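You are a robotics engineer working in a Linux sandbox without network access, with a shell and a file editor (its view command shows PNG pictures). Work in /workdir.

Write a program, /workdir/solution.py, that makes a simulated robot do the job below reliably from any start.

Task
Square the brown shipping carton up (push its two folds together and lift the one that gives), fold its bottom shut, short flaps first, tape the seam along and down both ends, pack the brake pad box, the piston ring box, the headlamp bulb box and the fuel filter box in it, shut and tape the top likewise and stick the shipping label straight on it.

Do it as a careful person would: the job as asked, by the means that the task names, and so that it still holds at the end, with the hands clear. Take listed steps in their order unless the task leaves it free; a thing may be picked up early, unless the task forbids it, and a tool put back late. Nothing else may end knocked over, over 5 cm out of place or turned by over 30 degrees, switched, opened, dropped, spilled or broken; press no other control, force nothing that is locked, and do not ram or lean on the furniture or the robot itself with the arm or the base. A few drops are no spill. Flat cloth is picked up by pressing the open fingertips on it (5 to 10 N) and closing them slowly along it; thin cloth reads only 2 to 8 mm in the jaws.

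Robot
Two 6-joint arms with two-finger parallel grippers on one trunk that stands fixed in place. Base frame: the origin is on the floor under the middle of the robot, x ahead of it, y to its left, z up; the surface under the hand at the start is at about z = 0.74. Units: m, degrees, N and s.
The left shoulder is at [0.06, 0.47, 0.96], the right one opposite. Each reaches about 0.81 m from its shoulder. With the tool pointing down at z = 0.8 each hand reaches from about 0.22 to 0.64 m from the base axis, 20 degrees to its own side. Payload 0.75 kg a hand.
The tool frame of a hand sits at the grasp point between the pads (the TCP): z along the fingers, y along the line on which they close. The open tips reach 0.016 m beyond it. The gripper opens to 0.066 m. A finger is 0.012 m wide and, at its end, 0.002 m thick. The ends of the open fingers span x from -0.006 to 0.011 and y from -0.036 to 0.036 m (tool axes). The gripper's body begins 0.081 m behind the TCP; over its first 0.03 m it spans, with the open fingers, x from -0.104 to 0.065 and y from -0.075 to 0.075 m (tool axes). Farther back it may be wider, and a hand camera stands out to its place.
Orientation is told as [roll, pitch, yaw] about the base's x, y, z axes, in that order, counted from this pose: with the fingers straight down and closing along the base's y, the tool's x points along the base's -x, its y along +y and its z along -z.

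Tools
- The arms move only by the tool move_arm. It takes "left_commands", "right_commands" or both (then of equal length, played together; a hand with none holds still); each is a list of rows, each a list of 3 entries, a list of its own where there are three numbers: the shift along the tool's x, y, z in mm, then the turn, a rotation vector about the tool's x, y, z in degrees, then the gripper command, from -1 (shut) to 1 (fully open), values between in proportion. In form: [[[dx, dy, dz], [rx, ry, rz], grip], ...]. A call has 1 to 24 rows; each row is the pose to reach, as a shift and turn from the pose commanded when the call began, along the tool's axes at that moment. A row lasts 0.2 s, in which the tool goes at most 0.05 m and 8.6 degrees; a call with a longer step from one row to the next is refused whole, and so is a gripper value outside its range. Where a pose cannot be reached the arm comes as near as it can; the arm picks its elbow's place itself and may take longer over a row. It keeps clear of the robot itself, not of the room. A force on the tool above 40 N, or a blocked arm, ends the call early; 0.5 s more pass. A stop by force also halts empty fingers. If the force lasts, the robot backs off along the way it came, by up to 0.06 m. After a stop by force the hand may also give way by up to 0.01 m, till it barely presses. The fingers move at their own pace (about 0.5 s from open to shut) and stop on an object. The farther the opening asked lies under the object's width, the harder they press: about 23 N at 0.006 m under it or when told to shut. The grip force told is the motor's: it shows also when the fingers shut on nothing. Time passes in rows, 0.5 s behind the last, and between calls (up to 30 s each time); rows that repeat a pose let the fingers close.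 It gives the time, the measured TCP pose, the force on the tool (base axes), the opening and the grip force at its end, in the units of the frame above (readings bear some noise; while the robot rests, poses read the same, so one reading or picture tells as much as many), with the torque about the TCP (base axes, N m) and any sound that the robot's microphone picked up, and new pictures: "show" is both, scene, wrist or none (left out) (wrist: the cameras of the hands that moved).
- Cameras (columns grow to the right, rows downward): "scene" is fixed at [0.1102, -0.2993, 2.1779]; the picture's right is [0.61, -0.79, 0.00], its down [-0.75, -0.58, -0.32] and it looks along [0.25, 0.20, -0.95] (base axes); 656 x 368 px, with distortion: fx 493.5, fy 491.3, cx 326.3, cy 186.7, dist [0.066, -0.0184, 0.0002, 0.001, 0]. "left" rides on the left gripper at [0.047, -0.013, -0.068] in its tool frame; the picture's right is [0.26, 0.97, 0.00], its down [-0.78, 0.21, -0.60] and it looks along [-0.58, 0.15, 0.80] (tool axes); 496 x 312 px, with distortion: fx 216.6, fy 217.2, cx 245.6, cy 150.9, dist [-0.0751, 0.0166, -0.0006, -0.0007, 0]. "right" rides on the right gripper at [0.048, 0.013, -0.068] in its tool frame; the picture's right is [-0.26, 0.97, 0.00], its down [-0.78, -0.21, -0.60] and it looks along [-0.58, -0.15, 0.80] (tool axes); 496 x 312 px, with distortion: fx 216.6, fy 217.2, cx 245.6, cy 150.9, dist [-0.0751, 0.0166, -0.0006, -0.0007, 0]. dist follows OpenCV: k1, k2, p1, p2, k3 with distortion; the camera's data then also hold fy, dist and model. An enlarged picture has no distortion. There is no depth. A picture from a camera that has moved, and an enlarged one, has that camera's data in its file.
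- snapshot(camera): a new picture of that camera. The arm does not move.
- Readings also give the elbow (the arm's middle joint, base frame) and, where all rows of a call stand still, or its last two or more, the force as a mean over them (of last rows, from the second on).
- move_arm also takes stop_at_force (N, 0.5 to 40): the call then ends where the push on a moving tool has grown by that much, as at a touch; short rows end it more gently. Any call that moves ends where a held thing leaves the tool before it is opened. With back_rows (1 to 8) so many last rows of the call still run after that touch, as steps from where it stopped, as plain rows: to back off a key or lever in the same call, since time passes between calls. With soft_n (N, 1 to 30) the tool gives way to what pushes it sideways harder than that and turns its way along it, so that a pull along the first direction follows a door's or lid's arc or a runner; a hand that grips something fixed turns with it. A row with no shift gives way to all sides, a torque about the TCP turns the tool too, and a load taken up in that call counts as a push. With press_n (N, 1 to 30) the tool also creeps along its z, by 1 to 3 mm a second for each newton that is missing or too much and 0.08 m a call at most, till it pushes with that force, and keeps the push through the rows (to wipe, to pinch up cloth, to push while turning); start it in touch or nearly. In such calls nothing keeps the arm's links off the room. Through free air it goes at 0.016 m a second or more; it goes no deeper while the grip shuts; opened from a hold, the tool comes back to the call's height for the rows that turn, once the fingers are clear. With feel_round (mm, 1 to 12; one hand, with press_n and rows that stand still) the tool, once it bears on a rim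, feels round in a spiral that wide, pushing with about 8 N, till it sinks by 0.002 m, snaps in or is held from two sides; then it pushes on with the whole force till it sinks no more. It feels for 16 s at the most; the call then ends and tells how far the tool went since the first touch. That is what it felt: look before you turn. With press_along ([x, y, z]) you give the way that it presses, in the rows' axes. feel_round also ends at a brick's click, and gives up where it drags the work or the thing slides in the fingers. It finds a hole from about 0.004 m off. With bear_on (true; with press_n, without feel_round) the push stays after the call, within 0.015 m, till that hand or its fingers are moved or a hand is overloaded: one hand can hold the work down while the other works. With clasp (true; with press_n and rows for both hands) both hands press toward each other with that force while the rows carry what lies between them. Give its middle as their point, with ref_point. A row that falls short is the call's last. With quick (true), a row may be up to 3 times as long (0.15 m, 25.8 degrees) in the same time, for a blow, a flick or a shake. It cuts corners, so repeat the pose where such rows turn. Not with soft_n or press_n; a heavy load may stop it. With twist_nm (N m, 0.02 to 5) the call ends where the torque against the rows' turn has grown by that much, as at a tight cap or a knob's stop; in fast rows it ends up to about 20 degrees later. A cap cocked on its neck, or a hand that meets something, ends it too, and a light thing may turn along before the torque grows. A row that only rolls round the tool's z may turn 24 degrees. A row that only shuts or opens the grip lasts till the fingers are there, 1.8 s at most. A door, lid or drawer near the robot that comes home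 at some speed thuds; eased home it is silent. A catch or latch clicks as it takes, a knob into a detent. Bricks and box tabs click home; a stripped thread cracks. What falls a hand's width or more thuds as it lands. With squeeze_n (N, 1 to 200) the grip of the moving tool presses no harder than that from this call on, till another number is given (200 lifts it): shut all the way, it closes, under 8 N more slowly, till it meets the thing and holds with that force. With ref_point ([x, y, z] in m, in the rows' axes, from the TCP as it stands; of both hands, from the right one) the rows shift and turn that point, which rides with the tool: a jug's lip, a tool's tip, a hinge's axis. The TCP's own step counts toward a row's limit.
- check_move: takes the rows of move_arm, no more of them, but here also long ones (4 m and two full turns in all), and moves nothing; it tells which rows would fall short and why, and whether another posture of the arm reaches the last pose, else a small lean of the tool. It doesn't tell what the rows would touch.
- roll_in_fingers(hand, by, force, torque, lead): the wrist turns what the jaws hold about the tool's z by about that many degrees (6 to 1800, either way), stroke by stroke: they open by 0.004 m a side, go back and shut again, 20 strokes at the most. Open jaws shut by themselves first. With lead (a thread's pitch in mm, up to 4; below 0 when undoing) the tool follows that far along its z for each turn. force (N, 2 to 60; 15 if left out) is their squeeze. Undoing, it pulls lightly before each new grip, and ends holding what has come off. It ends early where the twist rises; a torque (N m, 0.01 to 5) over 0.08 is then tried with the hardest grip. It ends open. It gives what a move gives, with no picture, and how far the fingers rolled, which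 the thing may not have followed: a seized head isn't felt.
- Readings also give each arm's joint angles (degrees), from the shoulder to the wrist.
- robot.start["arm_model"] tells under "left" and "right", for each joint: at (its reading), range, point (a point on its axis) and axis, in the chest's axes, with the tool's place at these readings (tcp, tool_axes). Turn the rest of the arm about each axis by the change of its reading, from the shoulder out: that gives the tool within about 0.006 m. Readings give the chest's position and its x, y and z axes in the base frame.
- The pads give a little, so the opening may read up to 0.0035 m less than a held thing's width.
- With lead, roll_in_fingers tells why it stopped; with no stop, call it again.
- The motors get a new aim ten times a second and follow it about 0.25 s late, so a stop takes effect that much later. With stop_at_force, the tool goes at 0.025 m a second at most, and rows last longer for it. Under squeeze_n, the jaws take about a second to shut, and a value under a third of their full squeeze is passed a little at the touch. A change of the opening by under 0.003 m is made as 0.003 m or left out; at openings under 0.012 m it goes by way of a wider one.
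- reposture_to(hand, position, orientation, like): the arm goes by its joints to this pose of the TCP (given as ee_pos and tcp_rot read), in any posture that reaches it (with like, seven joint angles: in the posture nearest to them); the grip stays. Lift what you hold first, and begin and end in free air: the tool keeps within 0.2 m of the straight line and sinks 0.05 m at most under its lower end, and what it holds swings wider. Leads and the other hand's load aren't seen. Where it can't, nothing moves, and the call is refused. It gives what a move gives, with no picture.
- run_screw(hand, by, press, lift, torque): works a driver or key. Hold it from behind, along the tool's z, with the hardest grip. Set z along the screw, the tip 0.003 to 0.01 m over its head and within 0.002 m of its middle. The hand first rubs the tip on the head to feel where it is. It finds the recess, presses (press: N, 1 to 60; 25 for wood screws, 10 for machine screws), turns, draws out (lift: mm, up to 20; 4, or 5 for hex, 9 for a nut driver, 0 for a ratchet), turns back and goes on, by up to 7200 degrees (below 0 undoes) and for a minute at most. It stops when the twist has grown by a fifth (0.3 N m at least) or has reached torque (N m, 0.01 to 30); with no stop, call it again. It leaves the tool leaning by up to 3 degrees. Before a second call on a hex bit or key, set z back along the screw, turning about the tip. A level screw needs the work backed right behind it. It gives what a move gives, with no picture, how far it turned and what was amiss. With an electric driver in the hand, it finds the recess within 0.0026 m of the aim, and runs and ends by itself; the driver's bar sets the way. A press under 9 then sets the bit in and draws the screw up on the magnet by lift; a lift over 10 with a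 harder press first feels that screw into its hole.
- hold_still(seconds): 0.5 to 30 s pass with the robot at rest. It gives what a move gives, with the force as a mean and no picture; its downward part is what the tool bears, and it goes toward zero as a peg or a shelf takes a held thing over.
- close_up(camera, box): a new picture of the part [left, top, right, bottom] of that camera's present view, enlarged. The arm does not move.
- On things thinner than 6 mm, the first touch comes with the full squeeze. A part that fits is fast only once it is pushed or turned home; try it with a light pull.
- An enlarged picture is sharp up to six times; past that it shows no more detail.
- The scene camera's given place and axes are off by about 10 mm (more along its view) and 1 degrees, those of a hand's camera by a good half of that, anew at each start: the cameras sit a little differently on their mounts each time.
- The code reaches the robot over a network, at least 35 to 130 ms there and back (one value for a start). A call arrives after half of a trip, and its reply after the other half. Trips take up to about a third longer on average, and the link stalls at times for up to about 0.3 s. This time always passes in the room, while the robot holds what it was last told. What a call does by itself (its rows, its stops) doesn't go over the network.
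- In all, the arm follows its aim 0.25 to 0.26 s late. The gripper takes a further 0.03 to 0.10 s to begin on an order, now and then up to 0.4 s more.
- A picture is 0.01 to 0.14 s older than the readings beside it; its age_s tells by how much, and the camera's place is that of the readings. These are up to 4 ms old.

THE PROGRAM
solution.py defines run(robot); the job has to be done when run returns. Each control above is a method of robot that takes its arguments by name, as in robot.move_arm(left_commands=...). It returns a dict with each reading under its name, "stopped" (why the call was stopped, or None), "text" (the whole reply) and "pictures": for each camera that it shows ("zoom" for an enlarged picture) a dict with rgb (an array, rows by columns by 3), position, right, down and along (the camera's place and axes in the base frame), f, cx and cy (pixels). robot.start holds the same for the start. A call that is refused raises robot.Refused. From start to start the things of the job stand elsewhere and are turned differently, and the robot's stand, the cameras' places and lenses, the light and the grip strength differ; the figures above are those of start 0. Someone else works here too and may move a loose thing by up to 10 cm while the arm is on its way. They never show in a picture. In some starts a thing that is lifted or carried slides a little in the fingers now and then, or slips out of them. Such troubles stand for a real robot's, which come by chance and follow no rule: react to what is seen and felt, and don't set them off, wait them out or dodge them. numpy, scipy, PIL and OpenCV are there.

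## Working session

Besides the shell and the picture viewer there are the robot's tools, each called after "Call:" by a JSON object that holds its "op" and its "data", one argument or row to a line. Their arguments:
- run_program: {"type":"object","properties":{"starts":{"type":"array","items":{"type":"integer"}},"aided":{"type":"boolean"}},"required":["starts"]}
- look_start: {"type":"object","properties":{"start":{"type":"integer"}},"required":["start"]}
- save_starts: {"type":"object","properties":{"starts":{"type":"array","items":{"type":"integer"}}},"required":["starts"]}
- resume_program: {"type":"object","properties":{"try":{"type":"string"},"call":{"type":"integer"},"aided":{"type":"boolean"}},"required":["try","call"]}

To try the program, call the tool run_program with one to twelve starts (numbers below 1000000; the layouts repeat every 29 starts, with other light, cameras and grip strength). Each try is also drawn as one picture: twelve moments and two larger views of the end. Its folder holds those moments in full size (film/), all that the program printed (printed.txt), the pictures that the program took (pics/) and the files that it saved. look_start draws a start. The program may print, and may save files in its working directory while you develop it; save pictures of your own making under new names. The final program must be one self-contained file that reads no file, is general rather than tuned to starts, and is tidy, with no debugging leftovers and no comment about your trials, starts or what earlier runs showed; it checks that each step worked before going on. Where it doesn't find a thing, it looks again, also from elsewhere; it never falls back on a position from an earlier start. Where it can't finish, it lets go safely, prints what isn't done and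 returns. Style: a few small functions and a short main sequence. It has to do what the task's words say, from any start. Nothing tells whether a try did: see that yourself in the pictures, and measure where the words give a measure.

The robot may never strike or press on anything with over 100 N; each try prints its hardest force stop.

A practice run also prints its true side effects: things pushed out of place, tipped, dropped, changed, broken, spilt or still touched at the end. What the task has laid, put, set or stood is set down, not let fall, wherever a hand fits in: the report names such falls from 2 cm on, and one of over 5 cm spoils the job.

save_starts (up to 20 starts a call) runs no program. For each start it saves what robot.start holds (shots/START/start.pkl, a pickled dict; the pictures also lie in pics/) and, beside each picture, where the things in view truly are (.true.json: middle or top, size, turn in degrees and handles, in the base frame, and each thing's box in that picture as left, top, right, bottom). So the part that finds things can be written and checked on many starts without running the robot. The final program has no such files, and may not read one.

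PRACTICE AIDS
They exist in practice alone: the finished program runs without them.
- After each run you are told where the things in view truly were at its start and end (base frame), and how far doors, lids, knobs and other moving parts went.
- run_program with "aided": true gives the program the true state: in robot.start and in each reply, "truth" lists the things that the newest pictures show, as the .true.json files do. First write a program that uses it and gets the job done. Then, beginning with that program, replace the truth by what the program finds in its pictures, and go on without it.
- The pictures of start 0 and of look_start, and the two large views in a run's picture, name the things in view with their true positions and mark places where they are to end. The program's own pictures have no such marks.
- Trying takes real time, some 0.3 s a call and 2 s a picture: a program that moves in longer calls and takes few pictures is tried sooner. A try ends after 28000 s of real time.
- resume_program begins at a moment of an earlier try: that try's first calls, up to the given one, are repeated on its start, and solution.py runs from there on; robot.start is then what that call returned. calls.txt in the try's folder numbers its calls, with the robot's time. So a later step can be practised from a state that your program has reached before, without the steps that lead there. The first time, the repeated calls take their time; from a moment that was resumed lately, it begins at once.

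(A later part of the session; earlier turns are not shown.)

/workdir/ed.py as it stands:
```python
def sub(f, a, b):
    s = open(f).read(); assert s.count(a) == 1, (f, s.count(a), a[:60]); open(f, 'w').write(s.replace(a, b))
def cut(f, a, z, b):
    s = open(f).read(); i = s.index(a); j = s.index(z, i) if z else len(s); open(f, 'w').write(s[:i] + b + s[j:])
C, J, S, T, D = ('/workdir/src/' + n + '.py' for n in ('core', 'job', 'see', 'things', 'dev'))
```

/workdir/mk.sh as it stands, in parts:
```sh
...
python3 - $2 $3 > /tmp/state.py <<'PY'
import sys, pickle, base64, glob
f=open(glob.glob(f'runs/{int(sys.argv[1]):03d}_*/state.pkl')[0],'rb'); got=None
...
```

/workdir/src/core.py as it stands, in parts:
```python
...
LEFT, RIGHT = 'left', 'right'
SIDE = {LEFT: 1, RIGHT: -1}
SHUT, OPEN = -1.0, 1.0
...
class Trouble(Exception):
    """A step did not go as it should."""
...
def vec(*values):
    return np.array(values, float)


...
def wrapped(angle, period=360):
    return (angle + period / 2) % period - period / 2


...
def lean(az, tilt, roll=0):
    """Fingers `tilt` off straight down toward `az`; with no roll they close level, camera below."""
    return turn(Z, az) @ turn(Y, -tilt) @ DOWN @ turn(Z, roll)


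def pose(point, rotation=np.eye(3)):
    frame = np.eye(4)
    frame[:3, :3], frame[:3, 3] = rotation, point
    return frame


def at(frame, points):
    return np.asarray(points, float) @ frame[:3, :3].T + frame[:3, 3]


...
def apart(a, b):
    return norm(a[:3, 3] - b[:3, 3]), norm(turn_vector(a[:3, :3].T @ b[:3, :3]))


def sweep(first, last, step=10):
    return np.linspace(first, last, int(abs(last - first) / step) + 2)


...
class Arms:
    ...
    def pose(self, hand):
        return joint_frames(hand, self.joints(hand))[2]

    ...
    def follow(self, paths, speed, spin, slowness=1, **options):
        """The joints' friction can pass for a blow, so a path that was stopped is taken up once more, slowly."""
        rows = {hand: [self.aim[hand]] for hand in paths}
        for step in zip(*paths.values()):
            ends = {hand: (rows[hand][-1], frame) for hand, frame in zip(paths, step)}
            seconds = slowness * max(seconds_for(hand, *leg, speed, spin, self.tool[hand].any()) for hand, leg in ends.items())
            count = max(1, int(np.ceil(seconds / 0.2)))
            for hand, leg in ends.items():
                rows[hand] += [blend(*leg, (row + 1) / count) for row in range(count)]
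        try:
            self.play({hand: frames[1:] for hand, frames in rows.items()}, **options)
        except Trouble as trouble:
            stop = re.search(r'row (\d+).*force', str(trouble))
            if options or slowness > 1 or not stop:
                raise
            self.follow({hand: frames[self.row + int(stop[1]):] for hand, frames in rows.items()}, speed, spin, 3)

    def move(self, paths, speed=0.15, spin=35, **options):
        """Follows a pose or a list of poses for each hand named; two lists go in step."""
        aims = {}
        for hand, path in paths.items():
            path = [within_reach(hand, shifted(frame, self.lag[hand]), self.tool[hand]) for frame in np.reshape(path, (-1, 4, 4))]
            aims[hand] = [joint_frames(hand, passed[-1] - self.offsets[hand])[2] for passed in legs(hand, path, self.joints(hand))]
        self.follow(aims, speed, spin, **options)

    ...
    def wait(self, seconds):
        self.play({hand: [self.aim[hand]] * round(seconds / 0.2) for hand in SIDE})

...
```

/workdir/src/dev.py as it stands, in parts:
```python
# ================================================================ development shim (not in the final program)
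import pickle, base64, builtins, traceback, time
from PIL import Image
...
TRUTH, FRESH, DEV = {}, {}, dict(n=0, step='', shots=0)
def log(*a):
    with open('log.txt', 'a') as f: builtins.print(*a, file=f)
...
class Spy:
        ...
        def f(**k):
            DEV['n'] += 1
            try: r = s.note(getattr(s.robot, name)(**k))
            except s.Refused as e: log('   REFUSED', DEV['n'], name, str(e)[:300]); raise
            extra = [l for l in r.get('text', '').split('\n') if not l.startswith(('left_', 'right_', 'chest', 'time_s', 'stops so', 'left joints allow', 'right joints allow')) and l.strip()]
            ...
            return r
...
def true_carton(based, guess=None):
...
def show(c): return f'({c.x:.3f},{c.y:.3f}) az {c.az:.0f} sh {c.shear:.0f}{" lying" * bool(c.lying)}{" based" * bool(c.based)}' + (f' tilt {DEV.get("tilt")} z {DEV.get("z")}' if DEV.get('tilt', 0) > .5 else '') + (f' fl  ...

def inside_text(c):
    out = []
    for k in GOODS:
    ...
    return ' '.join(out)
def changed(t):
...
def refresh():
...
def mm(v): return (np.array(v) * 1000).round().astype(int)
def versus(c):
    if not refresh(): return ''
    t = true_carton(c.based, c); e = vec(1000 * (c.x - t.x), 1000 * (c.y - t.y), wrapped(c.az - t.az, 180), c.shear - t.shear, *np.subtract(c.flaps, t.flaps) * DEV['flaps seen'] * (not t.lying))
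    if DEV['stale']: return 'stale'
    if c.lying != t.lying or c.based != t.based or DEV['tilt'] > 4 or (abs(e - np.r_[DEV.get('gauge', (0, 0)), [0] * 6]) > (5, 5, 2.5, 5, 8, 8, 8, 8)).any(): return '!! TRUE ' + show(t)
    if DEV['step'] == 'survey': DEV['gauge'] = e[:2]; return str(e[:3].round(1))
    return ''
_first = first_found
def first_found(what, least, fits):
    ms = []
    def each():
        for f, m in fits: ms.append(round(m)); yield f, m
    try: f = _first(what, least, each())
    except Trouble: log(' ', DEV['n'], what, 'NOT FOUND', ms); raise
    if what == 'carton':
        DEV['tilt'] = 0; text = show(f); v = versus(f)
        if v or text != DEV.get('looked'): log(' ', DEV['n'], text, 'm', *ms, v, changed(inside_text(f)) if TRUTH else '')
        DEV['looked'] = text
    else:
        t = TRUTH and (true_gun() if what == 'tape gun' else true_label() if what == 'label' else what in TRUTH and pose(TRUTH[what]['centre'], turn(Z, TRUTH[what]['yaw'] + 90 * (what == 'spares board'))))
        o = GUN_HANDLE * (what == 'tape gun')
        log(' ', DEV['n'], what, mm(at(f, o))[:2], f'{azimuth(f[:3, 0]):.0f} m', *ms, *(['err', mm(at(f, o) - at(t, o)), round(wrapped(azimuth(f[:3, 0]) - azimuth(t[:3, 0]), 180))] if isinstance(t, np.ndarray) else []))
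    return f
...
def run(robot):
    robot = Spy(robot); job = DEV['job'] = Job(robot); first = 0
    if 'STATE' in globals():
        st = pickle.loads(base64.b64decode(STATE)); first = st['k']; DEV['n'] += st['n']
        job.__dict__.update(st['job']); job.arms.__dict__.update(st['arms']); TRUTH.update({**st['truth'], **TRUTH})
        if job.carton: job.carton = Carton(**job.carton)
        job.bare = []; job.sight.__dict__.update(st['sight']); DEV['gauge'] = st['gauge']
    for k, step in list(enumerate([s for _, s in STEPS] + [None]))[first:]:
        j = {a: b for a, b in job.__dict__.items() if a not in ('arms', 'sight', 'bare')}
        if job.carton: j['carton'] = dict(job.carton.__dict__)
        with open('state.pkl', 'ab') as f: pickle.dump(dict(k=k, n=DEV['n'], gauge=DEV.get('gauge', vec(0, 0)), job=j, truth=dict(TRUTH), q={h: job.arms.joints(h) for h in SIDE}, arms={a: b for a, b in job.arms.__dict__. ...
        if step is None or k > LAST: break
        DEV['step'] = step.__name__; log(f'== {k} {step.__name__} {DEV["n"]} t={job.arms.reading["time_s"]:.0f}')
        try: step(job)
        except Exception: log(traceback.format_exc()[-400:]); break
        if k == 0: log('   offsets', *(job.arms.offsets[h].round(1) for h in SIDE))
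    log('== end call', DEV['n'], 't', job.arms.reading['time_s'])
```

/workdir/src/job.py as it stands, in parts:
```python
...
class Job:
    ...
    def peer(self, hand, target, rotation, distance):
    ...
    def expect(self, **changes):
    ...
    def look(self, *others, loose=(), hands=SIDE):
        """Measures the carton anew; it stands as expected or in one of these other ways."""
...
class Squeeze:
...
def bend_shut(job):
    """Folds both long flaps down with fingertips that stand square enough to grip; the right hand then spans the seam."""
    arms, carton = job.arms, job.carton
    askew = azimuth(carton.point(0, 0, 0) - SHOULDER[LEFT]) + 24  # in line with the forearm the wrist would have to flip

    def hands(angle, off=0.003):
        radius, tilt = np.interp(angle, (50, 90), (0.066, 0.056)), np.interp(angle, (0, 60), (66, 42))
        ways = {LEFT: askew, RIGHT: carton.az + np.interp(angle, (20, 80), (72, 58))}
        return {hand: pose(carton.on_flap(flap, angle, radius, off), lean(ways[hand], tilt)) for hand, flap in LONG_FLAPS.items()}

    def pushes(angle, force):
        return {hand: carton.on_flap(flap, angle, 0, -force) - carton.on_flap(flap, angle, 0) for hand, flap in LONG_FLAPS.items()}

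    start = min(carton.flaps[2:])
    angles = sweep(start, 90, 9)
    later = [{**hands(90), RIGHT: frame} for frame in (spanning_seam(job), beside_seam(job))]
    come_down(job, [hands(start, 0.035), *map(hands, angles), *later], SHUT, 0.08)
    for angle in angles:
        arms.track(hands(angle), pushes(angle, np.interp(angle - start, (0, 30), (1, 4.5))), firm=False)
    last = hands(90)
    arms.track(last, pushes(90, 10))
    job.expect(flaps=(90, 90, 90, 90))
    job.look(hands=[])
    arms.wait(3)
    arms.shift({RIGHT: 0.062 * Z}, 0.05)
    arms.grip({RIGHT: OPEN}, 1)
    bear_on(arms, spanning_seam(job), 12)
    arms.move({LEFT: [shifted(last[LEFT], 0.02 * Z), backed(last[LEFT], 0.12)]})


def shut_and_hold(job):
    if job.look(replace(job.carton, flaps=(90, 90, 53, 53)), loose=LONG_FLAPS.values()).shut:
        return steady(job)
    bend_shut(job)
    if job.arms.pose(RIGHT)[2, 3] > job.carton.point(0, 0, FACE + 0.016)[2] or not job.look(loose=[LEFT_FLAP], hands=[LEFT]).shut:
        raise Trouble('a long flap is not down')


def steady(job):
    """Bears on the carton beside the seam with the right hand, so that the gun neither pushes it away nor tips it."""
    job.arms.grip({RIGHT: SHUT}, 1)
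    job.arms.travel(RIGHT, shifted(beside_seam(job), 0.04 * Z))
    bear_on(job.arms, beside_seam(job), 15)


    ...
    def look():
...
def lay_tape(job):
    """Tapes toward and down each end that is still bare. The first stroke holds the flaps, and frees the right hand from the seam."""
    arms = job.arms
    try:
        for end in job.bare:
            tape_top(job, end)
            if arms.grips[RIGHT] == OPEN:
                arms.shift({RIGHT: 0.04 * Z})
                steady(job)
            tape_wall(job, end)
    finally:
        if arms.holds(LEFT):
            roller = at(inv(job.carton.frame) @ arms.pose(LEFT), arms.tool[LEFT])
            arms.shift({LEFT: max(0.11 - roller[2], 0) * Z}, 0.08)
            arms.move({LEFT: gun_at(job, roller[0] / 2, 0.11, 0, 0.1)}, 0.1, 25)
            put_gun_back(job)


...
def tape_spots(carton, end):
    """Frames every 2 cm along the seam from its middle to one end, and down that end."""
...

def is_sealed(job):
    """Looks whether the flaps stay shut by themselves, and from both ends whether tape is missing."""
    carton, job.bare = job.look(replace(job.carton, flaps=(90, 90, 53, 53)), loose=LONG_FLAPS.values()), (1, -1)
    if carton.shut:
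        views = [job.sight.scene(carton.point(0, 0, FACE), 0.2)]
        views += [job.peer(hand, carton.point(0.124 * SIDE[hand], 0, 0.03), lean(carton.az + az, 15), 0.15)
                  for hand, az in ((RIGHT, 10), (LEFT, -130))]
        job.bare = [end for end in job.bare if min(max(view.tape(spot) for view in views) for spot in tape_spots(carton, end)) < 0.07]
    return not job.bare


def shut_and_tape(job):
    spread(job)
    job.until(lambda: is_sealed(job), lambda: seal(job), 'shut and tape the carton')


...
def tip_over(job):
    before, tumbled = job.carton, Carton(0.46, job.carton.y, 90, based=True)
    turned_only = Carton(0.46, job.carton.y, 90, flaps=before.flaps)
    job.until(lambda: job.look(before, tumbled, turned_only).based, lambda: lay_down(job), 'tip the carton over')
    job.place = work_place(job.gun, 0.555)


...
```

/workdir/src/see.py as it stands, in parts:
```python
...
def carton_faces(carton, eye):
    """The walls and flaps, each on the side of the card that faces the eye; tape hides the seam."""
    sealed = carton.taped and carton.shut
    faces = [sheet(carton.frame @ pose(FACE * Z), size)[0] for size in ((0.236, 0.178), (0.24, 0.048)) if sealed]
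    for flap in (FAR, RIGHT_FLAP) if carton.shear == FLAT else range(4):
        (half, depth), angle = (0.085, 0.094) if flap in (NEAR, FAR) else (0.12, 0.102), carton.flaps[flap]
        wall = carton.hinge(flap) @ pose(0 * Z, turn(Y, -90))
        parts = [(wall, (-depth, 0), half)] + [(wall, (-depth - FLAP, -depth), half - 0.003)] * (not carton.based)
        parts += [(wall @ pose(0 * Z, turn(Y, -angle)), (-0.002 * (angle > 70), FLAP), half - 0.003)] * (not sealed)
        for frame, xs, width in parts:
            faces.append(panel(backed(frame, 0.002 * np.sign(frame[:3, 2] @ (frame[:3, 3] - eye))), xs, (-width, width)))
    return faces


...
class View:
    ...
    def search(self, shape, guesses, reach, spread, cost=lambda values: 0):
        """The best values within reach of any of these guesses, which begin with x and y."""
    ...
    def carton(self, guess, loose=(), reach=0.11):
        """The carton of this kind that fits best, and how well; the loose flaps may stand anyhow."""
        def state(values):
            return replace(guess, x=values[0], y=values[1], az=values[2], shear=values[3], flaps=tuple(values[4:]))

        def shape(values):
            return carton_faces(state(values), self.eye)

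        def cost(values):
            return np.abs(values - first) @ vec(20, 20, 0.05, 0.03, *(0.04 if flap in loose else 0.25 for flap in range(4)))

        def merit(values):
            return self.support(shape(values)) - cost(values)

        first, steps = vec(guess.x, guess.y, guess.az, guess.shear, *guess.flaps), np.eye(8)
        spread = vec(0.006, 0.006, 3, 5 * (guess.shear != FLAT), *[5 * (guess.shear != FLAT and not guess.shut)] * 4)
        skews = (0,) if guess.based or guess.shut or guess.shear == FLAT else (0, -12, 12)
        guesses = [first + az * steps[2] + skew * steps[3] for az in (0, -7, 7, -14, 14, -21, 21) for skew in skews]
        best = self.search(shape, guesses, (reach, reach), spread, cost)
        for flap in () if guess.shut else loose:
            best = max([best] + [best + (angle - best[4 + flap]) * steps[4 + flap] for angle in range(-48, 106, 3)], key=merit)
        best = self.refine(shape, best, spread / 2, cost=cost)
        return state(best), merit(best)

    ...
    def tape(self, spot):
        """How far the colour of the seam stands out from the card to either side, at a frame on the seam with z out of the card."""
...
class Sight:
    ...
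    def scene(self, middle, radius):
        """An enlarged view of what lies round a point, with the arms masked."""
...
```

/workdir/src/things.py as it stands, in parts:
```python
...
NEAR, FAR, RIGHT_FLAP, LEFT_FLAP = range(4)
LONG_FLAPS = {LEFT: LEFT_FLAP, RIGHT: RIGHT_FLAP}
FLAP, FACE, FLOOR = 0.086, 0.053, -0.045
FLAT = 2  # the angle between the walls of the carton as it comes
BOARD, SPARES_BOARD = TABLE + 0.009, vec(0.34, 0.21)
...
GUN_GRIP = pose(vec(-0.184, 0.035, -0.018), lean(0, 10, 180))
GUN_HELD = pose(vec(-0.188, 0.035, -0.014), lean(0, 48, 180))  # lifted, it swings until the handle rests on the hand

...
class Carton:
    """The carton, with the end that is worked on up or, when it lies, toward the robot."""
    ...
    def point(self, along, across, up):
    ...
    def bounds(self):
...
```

View /workdir/v/a.png

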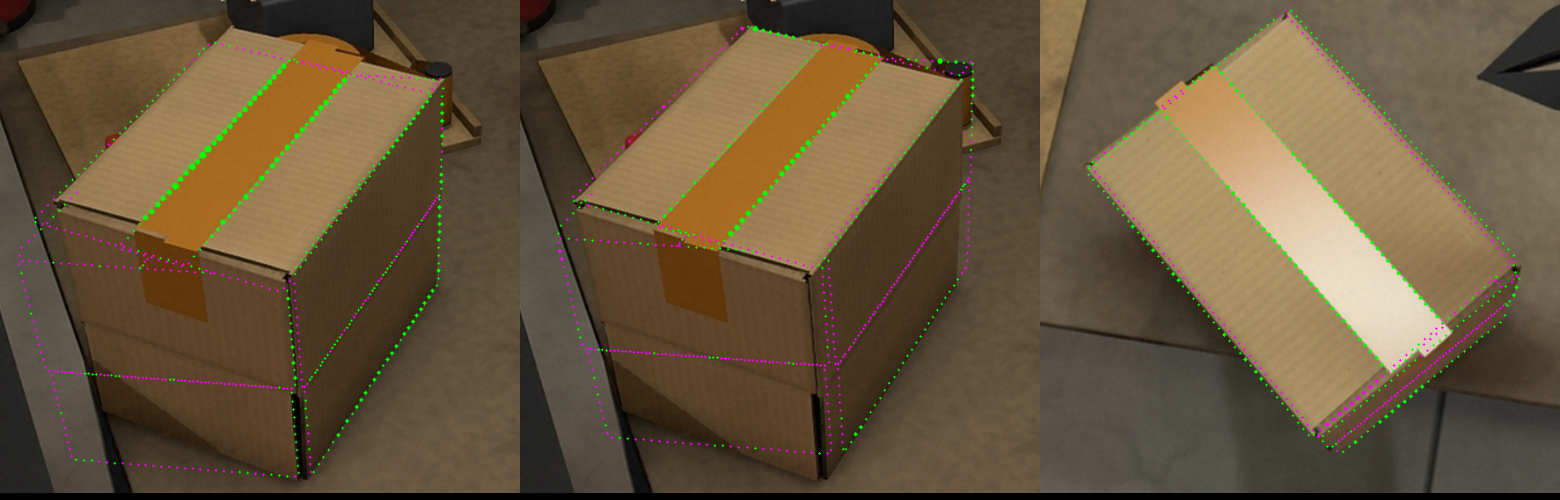

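```bash
cd /workdir && export OMP_NUM_THREADS=1 && python3 - <<'E'
from ed import *
sub(S, "5 * (guess.shear != FLAT), *[5 * (guess.shear != FLAT and not guess.shut)] * 4)", "*[5 * (guess.shear != FLAT and not guess.shut)] * 5)")
sub(T, "lean(0, 48, 180))  # lifted", "lean(0, 45.5, 180))  # lifted")
sub(J, "    start = min(carton.flaps[2:])\n    angles = sweep(start, 90, 9)", "    start = min(*carton.flaps[2:], SPRUNG[LEFT_FLAP])\n    angles = sweep(start, 90, 9)")
sub(J, "    job.expect(flaps=(90, 90, 90, 90))\n    job.look(hands=[])\n    arms.wait(3)", "    job.expect(flaps=(90, 90, 90, 90))\n    arms.wait(4)")
cut(J, 'def shut_and_hold(job)', 'def steady(', '''def shut_and_hold(job):
    job.look(replace(job.carton, flaps=SPRUNG), loose=LONG_FLAPS.values())
    bend_shut(job)
    view = next(job.views(*job.carton.bounds(), [LEFT]))
    (carton, merit), (_, against) = (view.carton(replace(job.carton, flaps=(90, 90, 90, left)), reach=0.01) for left in (90, SPRUNG[LEFT_FLAP]))
    if against > merit + 10 or job.arms.pose(RIGHT)[2, 3] > carton.point(0, 0, FACE + 0.016)[2]:
        raise Trouble('a long flap is not down')
    if merit > 6 and apart(carton.level, job.carton.level)[0] < 0.015:
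        job.expect(**vars(carton))


''')
sub(T, "FLAT = 2 ", "SPRUNG = (90, 90, 53, 53)  # where the flaps come to rest once they have been shut\nFLAT = 2 ")
sub(J, '''            if arms.grips[RIGHT] == OPEN:
''', '''            job.expect(taped=True)
            if arms.grips[RIGHT] == OPEN:
''')
cut(J, 'def is_sealed', 'def shut_and_tape', '''def is_sealed(job):
    """Looks from above and from both ends for places that lack tape."""
    job.bare = (1, -1)
    if job.carton.taped:
        job.expect(flaps=(90, 90, 90, 90))
        carton = job.look()
        views = [job.sight.scene(carton.point(0, 0, FACE), 0.2)]
        views += [job.peer(hand, carton.point(0.124 * SIDE[hand], 0, 0.03), lean(carton.az + az, 15), 0.15)
                  for hand, az in ((RIGHT, 10), (LEFT, -130))]
        job.bare = [end for end in job.bare if min(max(view.tape(spot) for view in views) for spot in tape_spots(carton, end)) < 0.07]
    return not job.bare


''')
sub(J, "turned_only = Carton(0.46, job.carton.y, 90, flaps=before.flaps)", "turned_only = replace(before, x=0.46, az=90)")
cut(C, '''            stop = re.search(r'row''', '    def move(', '''            stop = re.search(r'row (\\d+).*(force|held thing)', str(trouble))
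            if options or not stop or (slowness > 1 if stop[2] == 'force' else SHUT in map(self.grips.get, paths)):
                raise
            self.follow({hand: frames[self.row + int(stop[1]):] for hand, frames in rows.items()}, speed, spin, 3)

''')
sub(C, '''"""The joints' friction can pass for a blow, so a path that was stopped is taken up once more, slowly."""''', '''"""Friction can pass for a blow, and a flap between open fingers for a held thing, so a stopped path is taken up again, slowly."""''')

cut(D, 'def versus(c)', '_first = first_found', '''def versus(c):
    if not refresh(): return ''
    t = true_carton(c.based, c); e = vec(1000 * (c.x - t.x), 1000 * (c.y - t.y), wrapped(c.az - t.az, 180), c.shear - t.shear, *np.subtract(c.flaps, t.flaps) * DEV['flaps seen'] * (not t.lying))
    if DEV['stale']: return ''
    if DEV['step'] == 'survey': return str(e[:3].round())
    if 'gauge' not in DEV and (not c.lying or c.shear == FLAT): DEV['gauge'] = e[:2]; return f'gauge {e[:3].round()}'
    if c.lying != t.lying or c.based != t.based or DEV['tilt'] > 4 or (abs(e - np.r_[DEV.get('gauge', e[:2]), [0] * 6]) > (7, 7, 3, 7, 12, 12, 12, 12)).any(): return '!! TRUE ' + show(t)
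    return ''
''')
sub(D, '''        if v or text != DEV.get('looked'): log(' ', DEV['n'], text, 'm', *ms, v, changed(inside_text(f)) if TRUTH else '')
        DEV['looked'] = text''', '''        key = vec(300 * f.x, 300 * f.y, f.az / 2, f.shear / 4, *np.divide(f.flaps, 5))
        if '!!' in v or 'gauge' in v or len(ms) > 1 or abs(key - DEV.get('looked', 999)).max() > 1: log(' ', DEV['n'], text, 'm', *ms, v); DEV['looked'] = key''')
sub(D, "        log(' ', DEV['n'], what, mm(at(f, o))[:2]", "        if DEV['step'] == 'survey' or len(ms) > 1 or norm(at(f, o) - DEV.get(what, 9)) > .008 or not isinstance(t, np.ndarray) or norm((at(f, o) - at(t, o))[:2] - DEV.get('gauge', 0) / 1000) > .006: log(' ', DEV['n'], what, mm(at(f, o))[:2]")
sub(D, "    return f\ndef true_label", "        DEV[what] = at(f, o)\n    return f\ndef true_label")
sub(D, "DEV['gauge'] = st['gauge']", "st['gauge'] is None or DEV.update(gauge=st['gauge'])")
sub(D, "gauge=DEV.get('gauge', vec(0, 0)), job", "gauge=DEV.get('gauge'), job")
sub(D, "log(traceback.format_exc()[-400:])", "log(traceback.format_exc()[-400:] if not isinstance(sys.exc_info()[1], Trouble) else f'FAILED {sys.exc_info()[1]}')")
sub(D, "import pickle, base64,", "import sys, pickle, base64,")
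sub(D, "        if k == 0: log('   offsets'", "        if step is pack and refresh(): log('  ', inside_text(true_carton(True)))\n        if k == 0: log('   offsets'")
sub(D, "        if job.carton: job.carton = Carton(**job.carton)\n", "        if job.carton: job.carton = Carton(**job.carton); job.expect()\n")
E
./b.py -r 136:27 1 -l 1 -v square_up -s
```

```text
resume 136_start27 call 57
```

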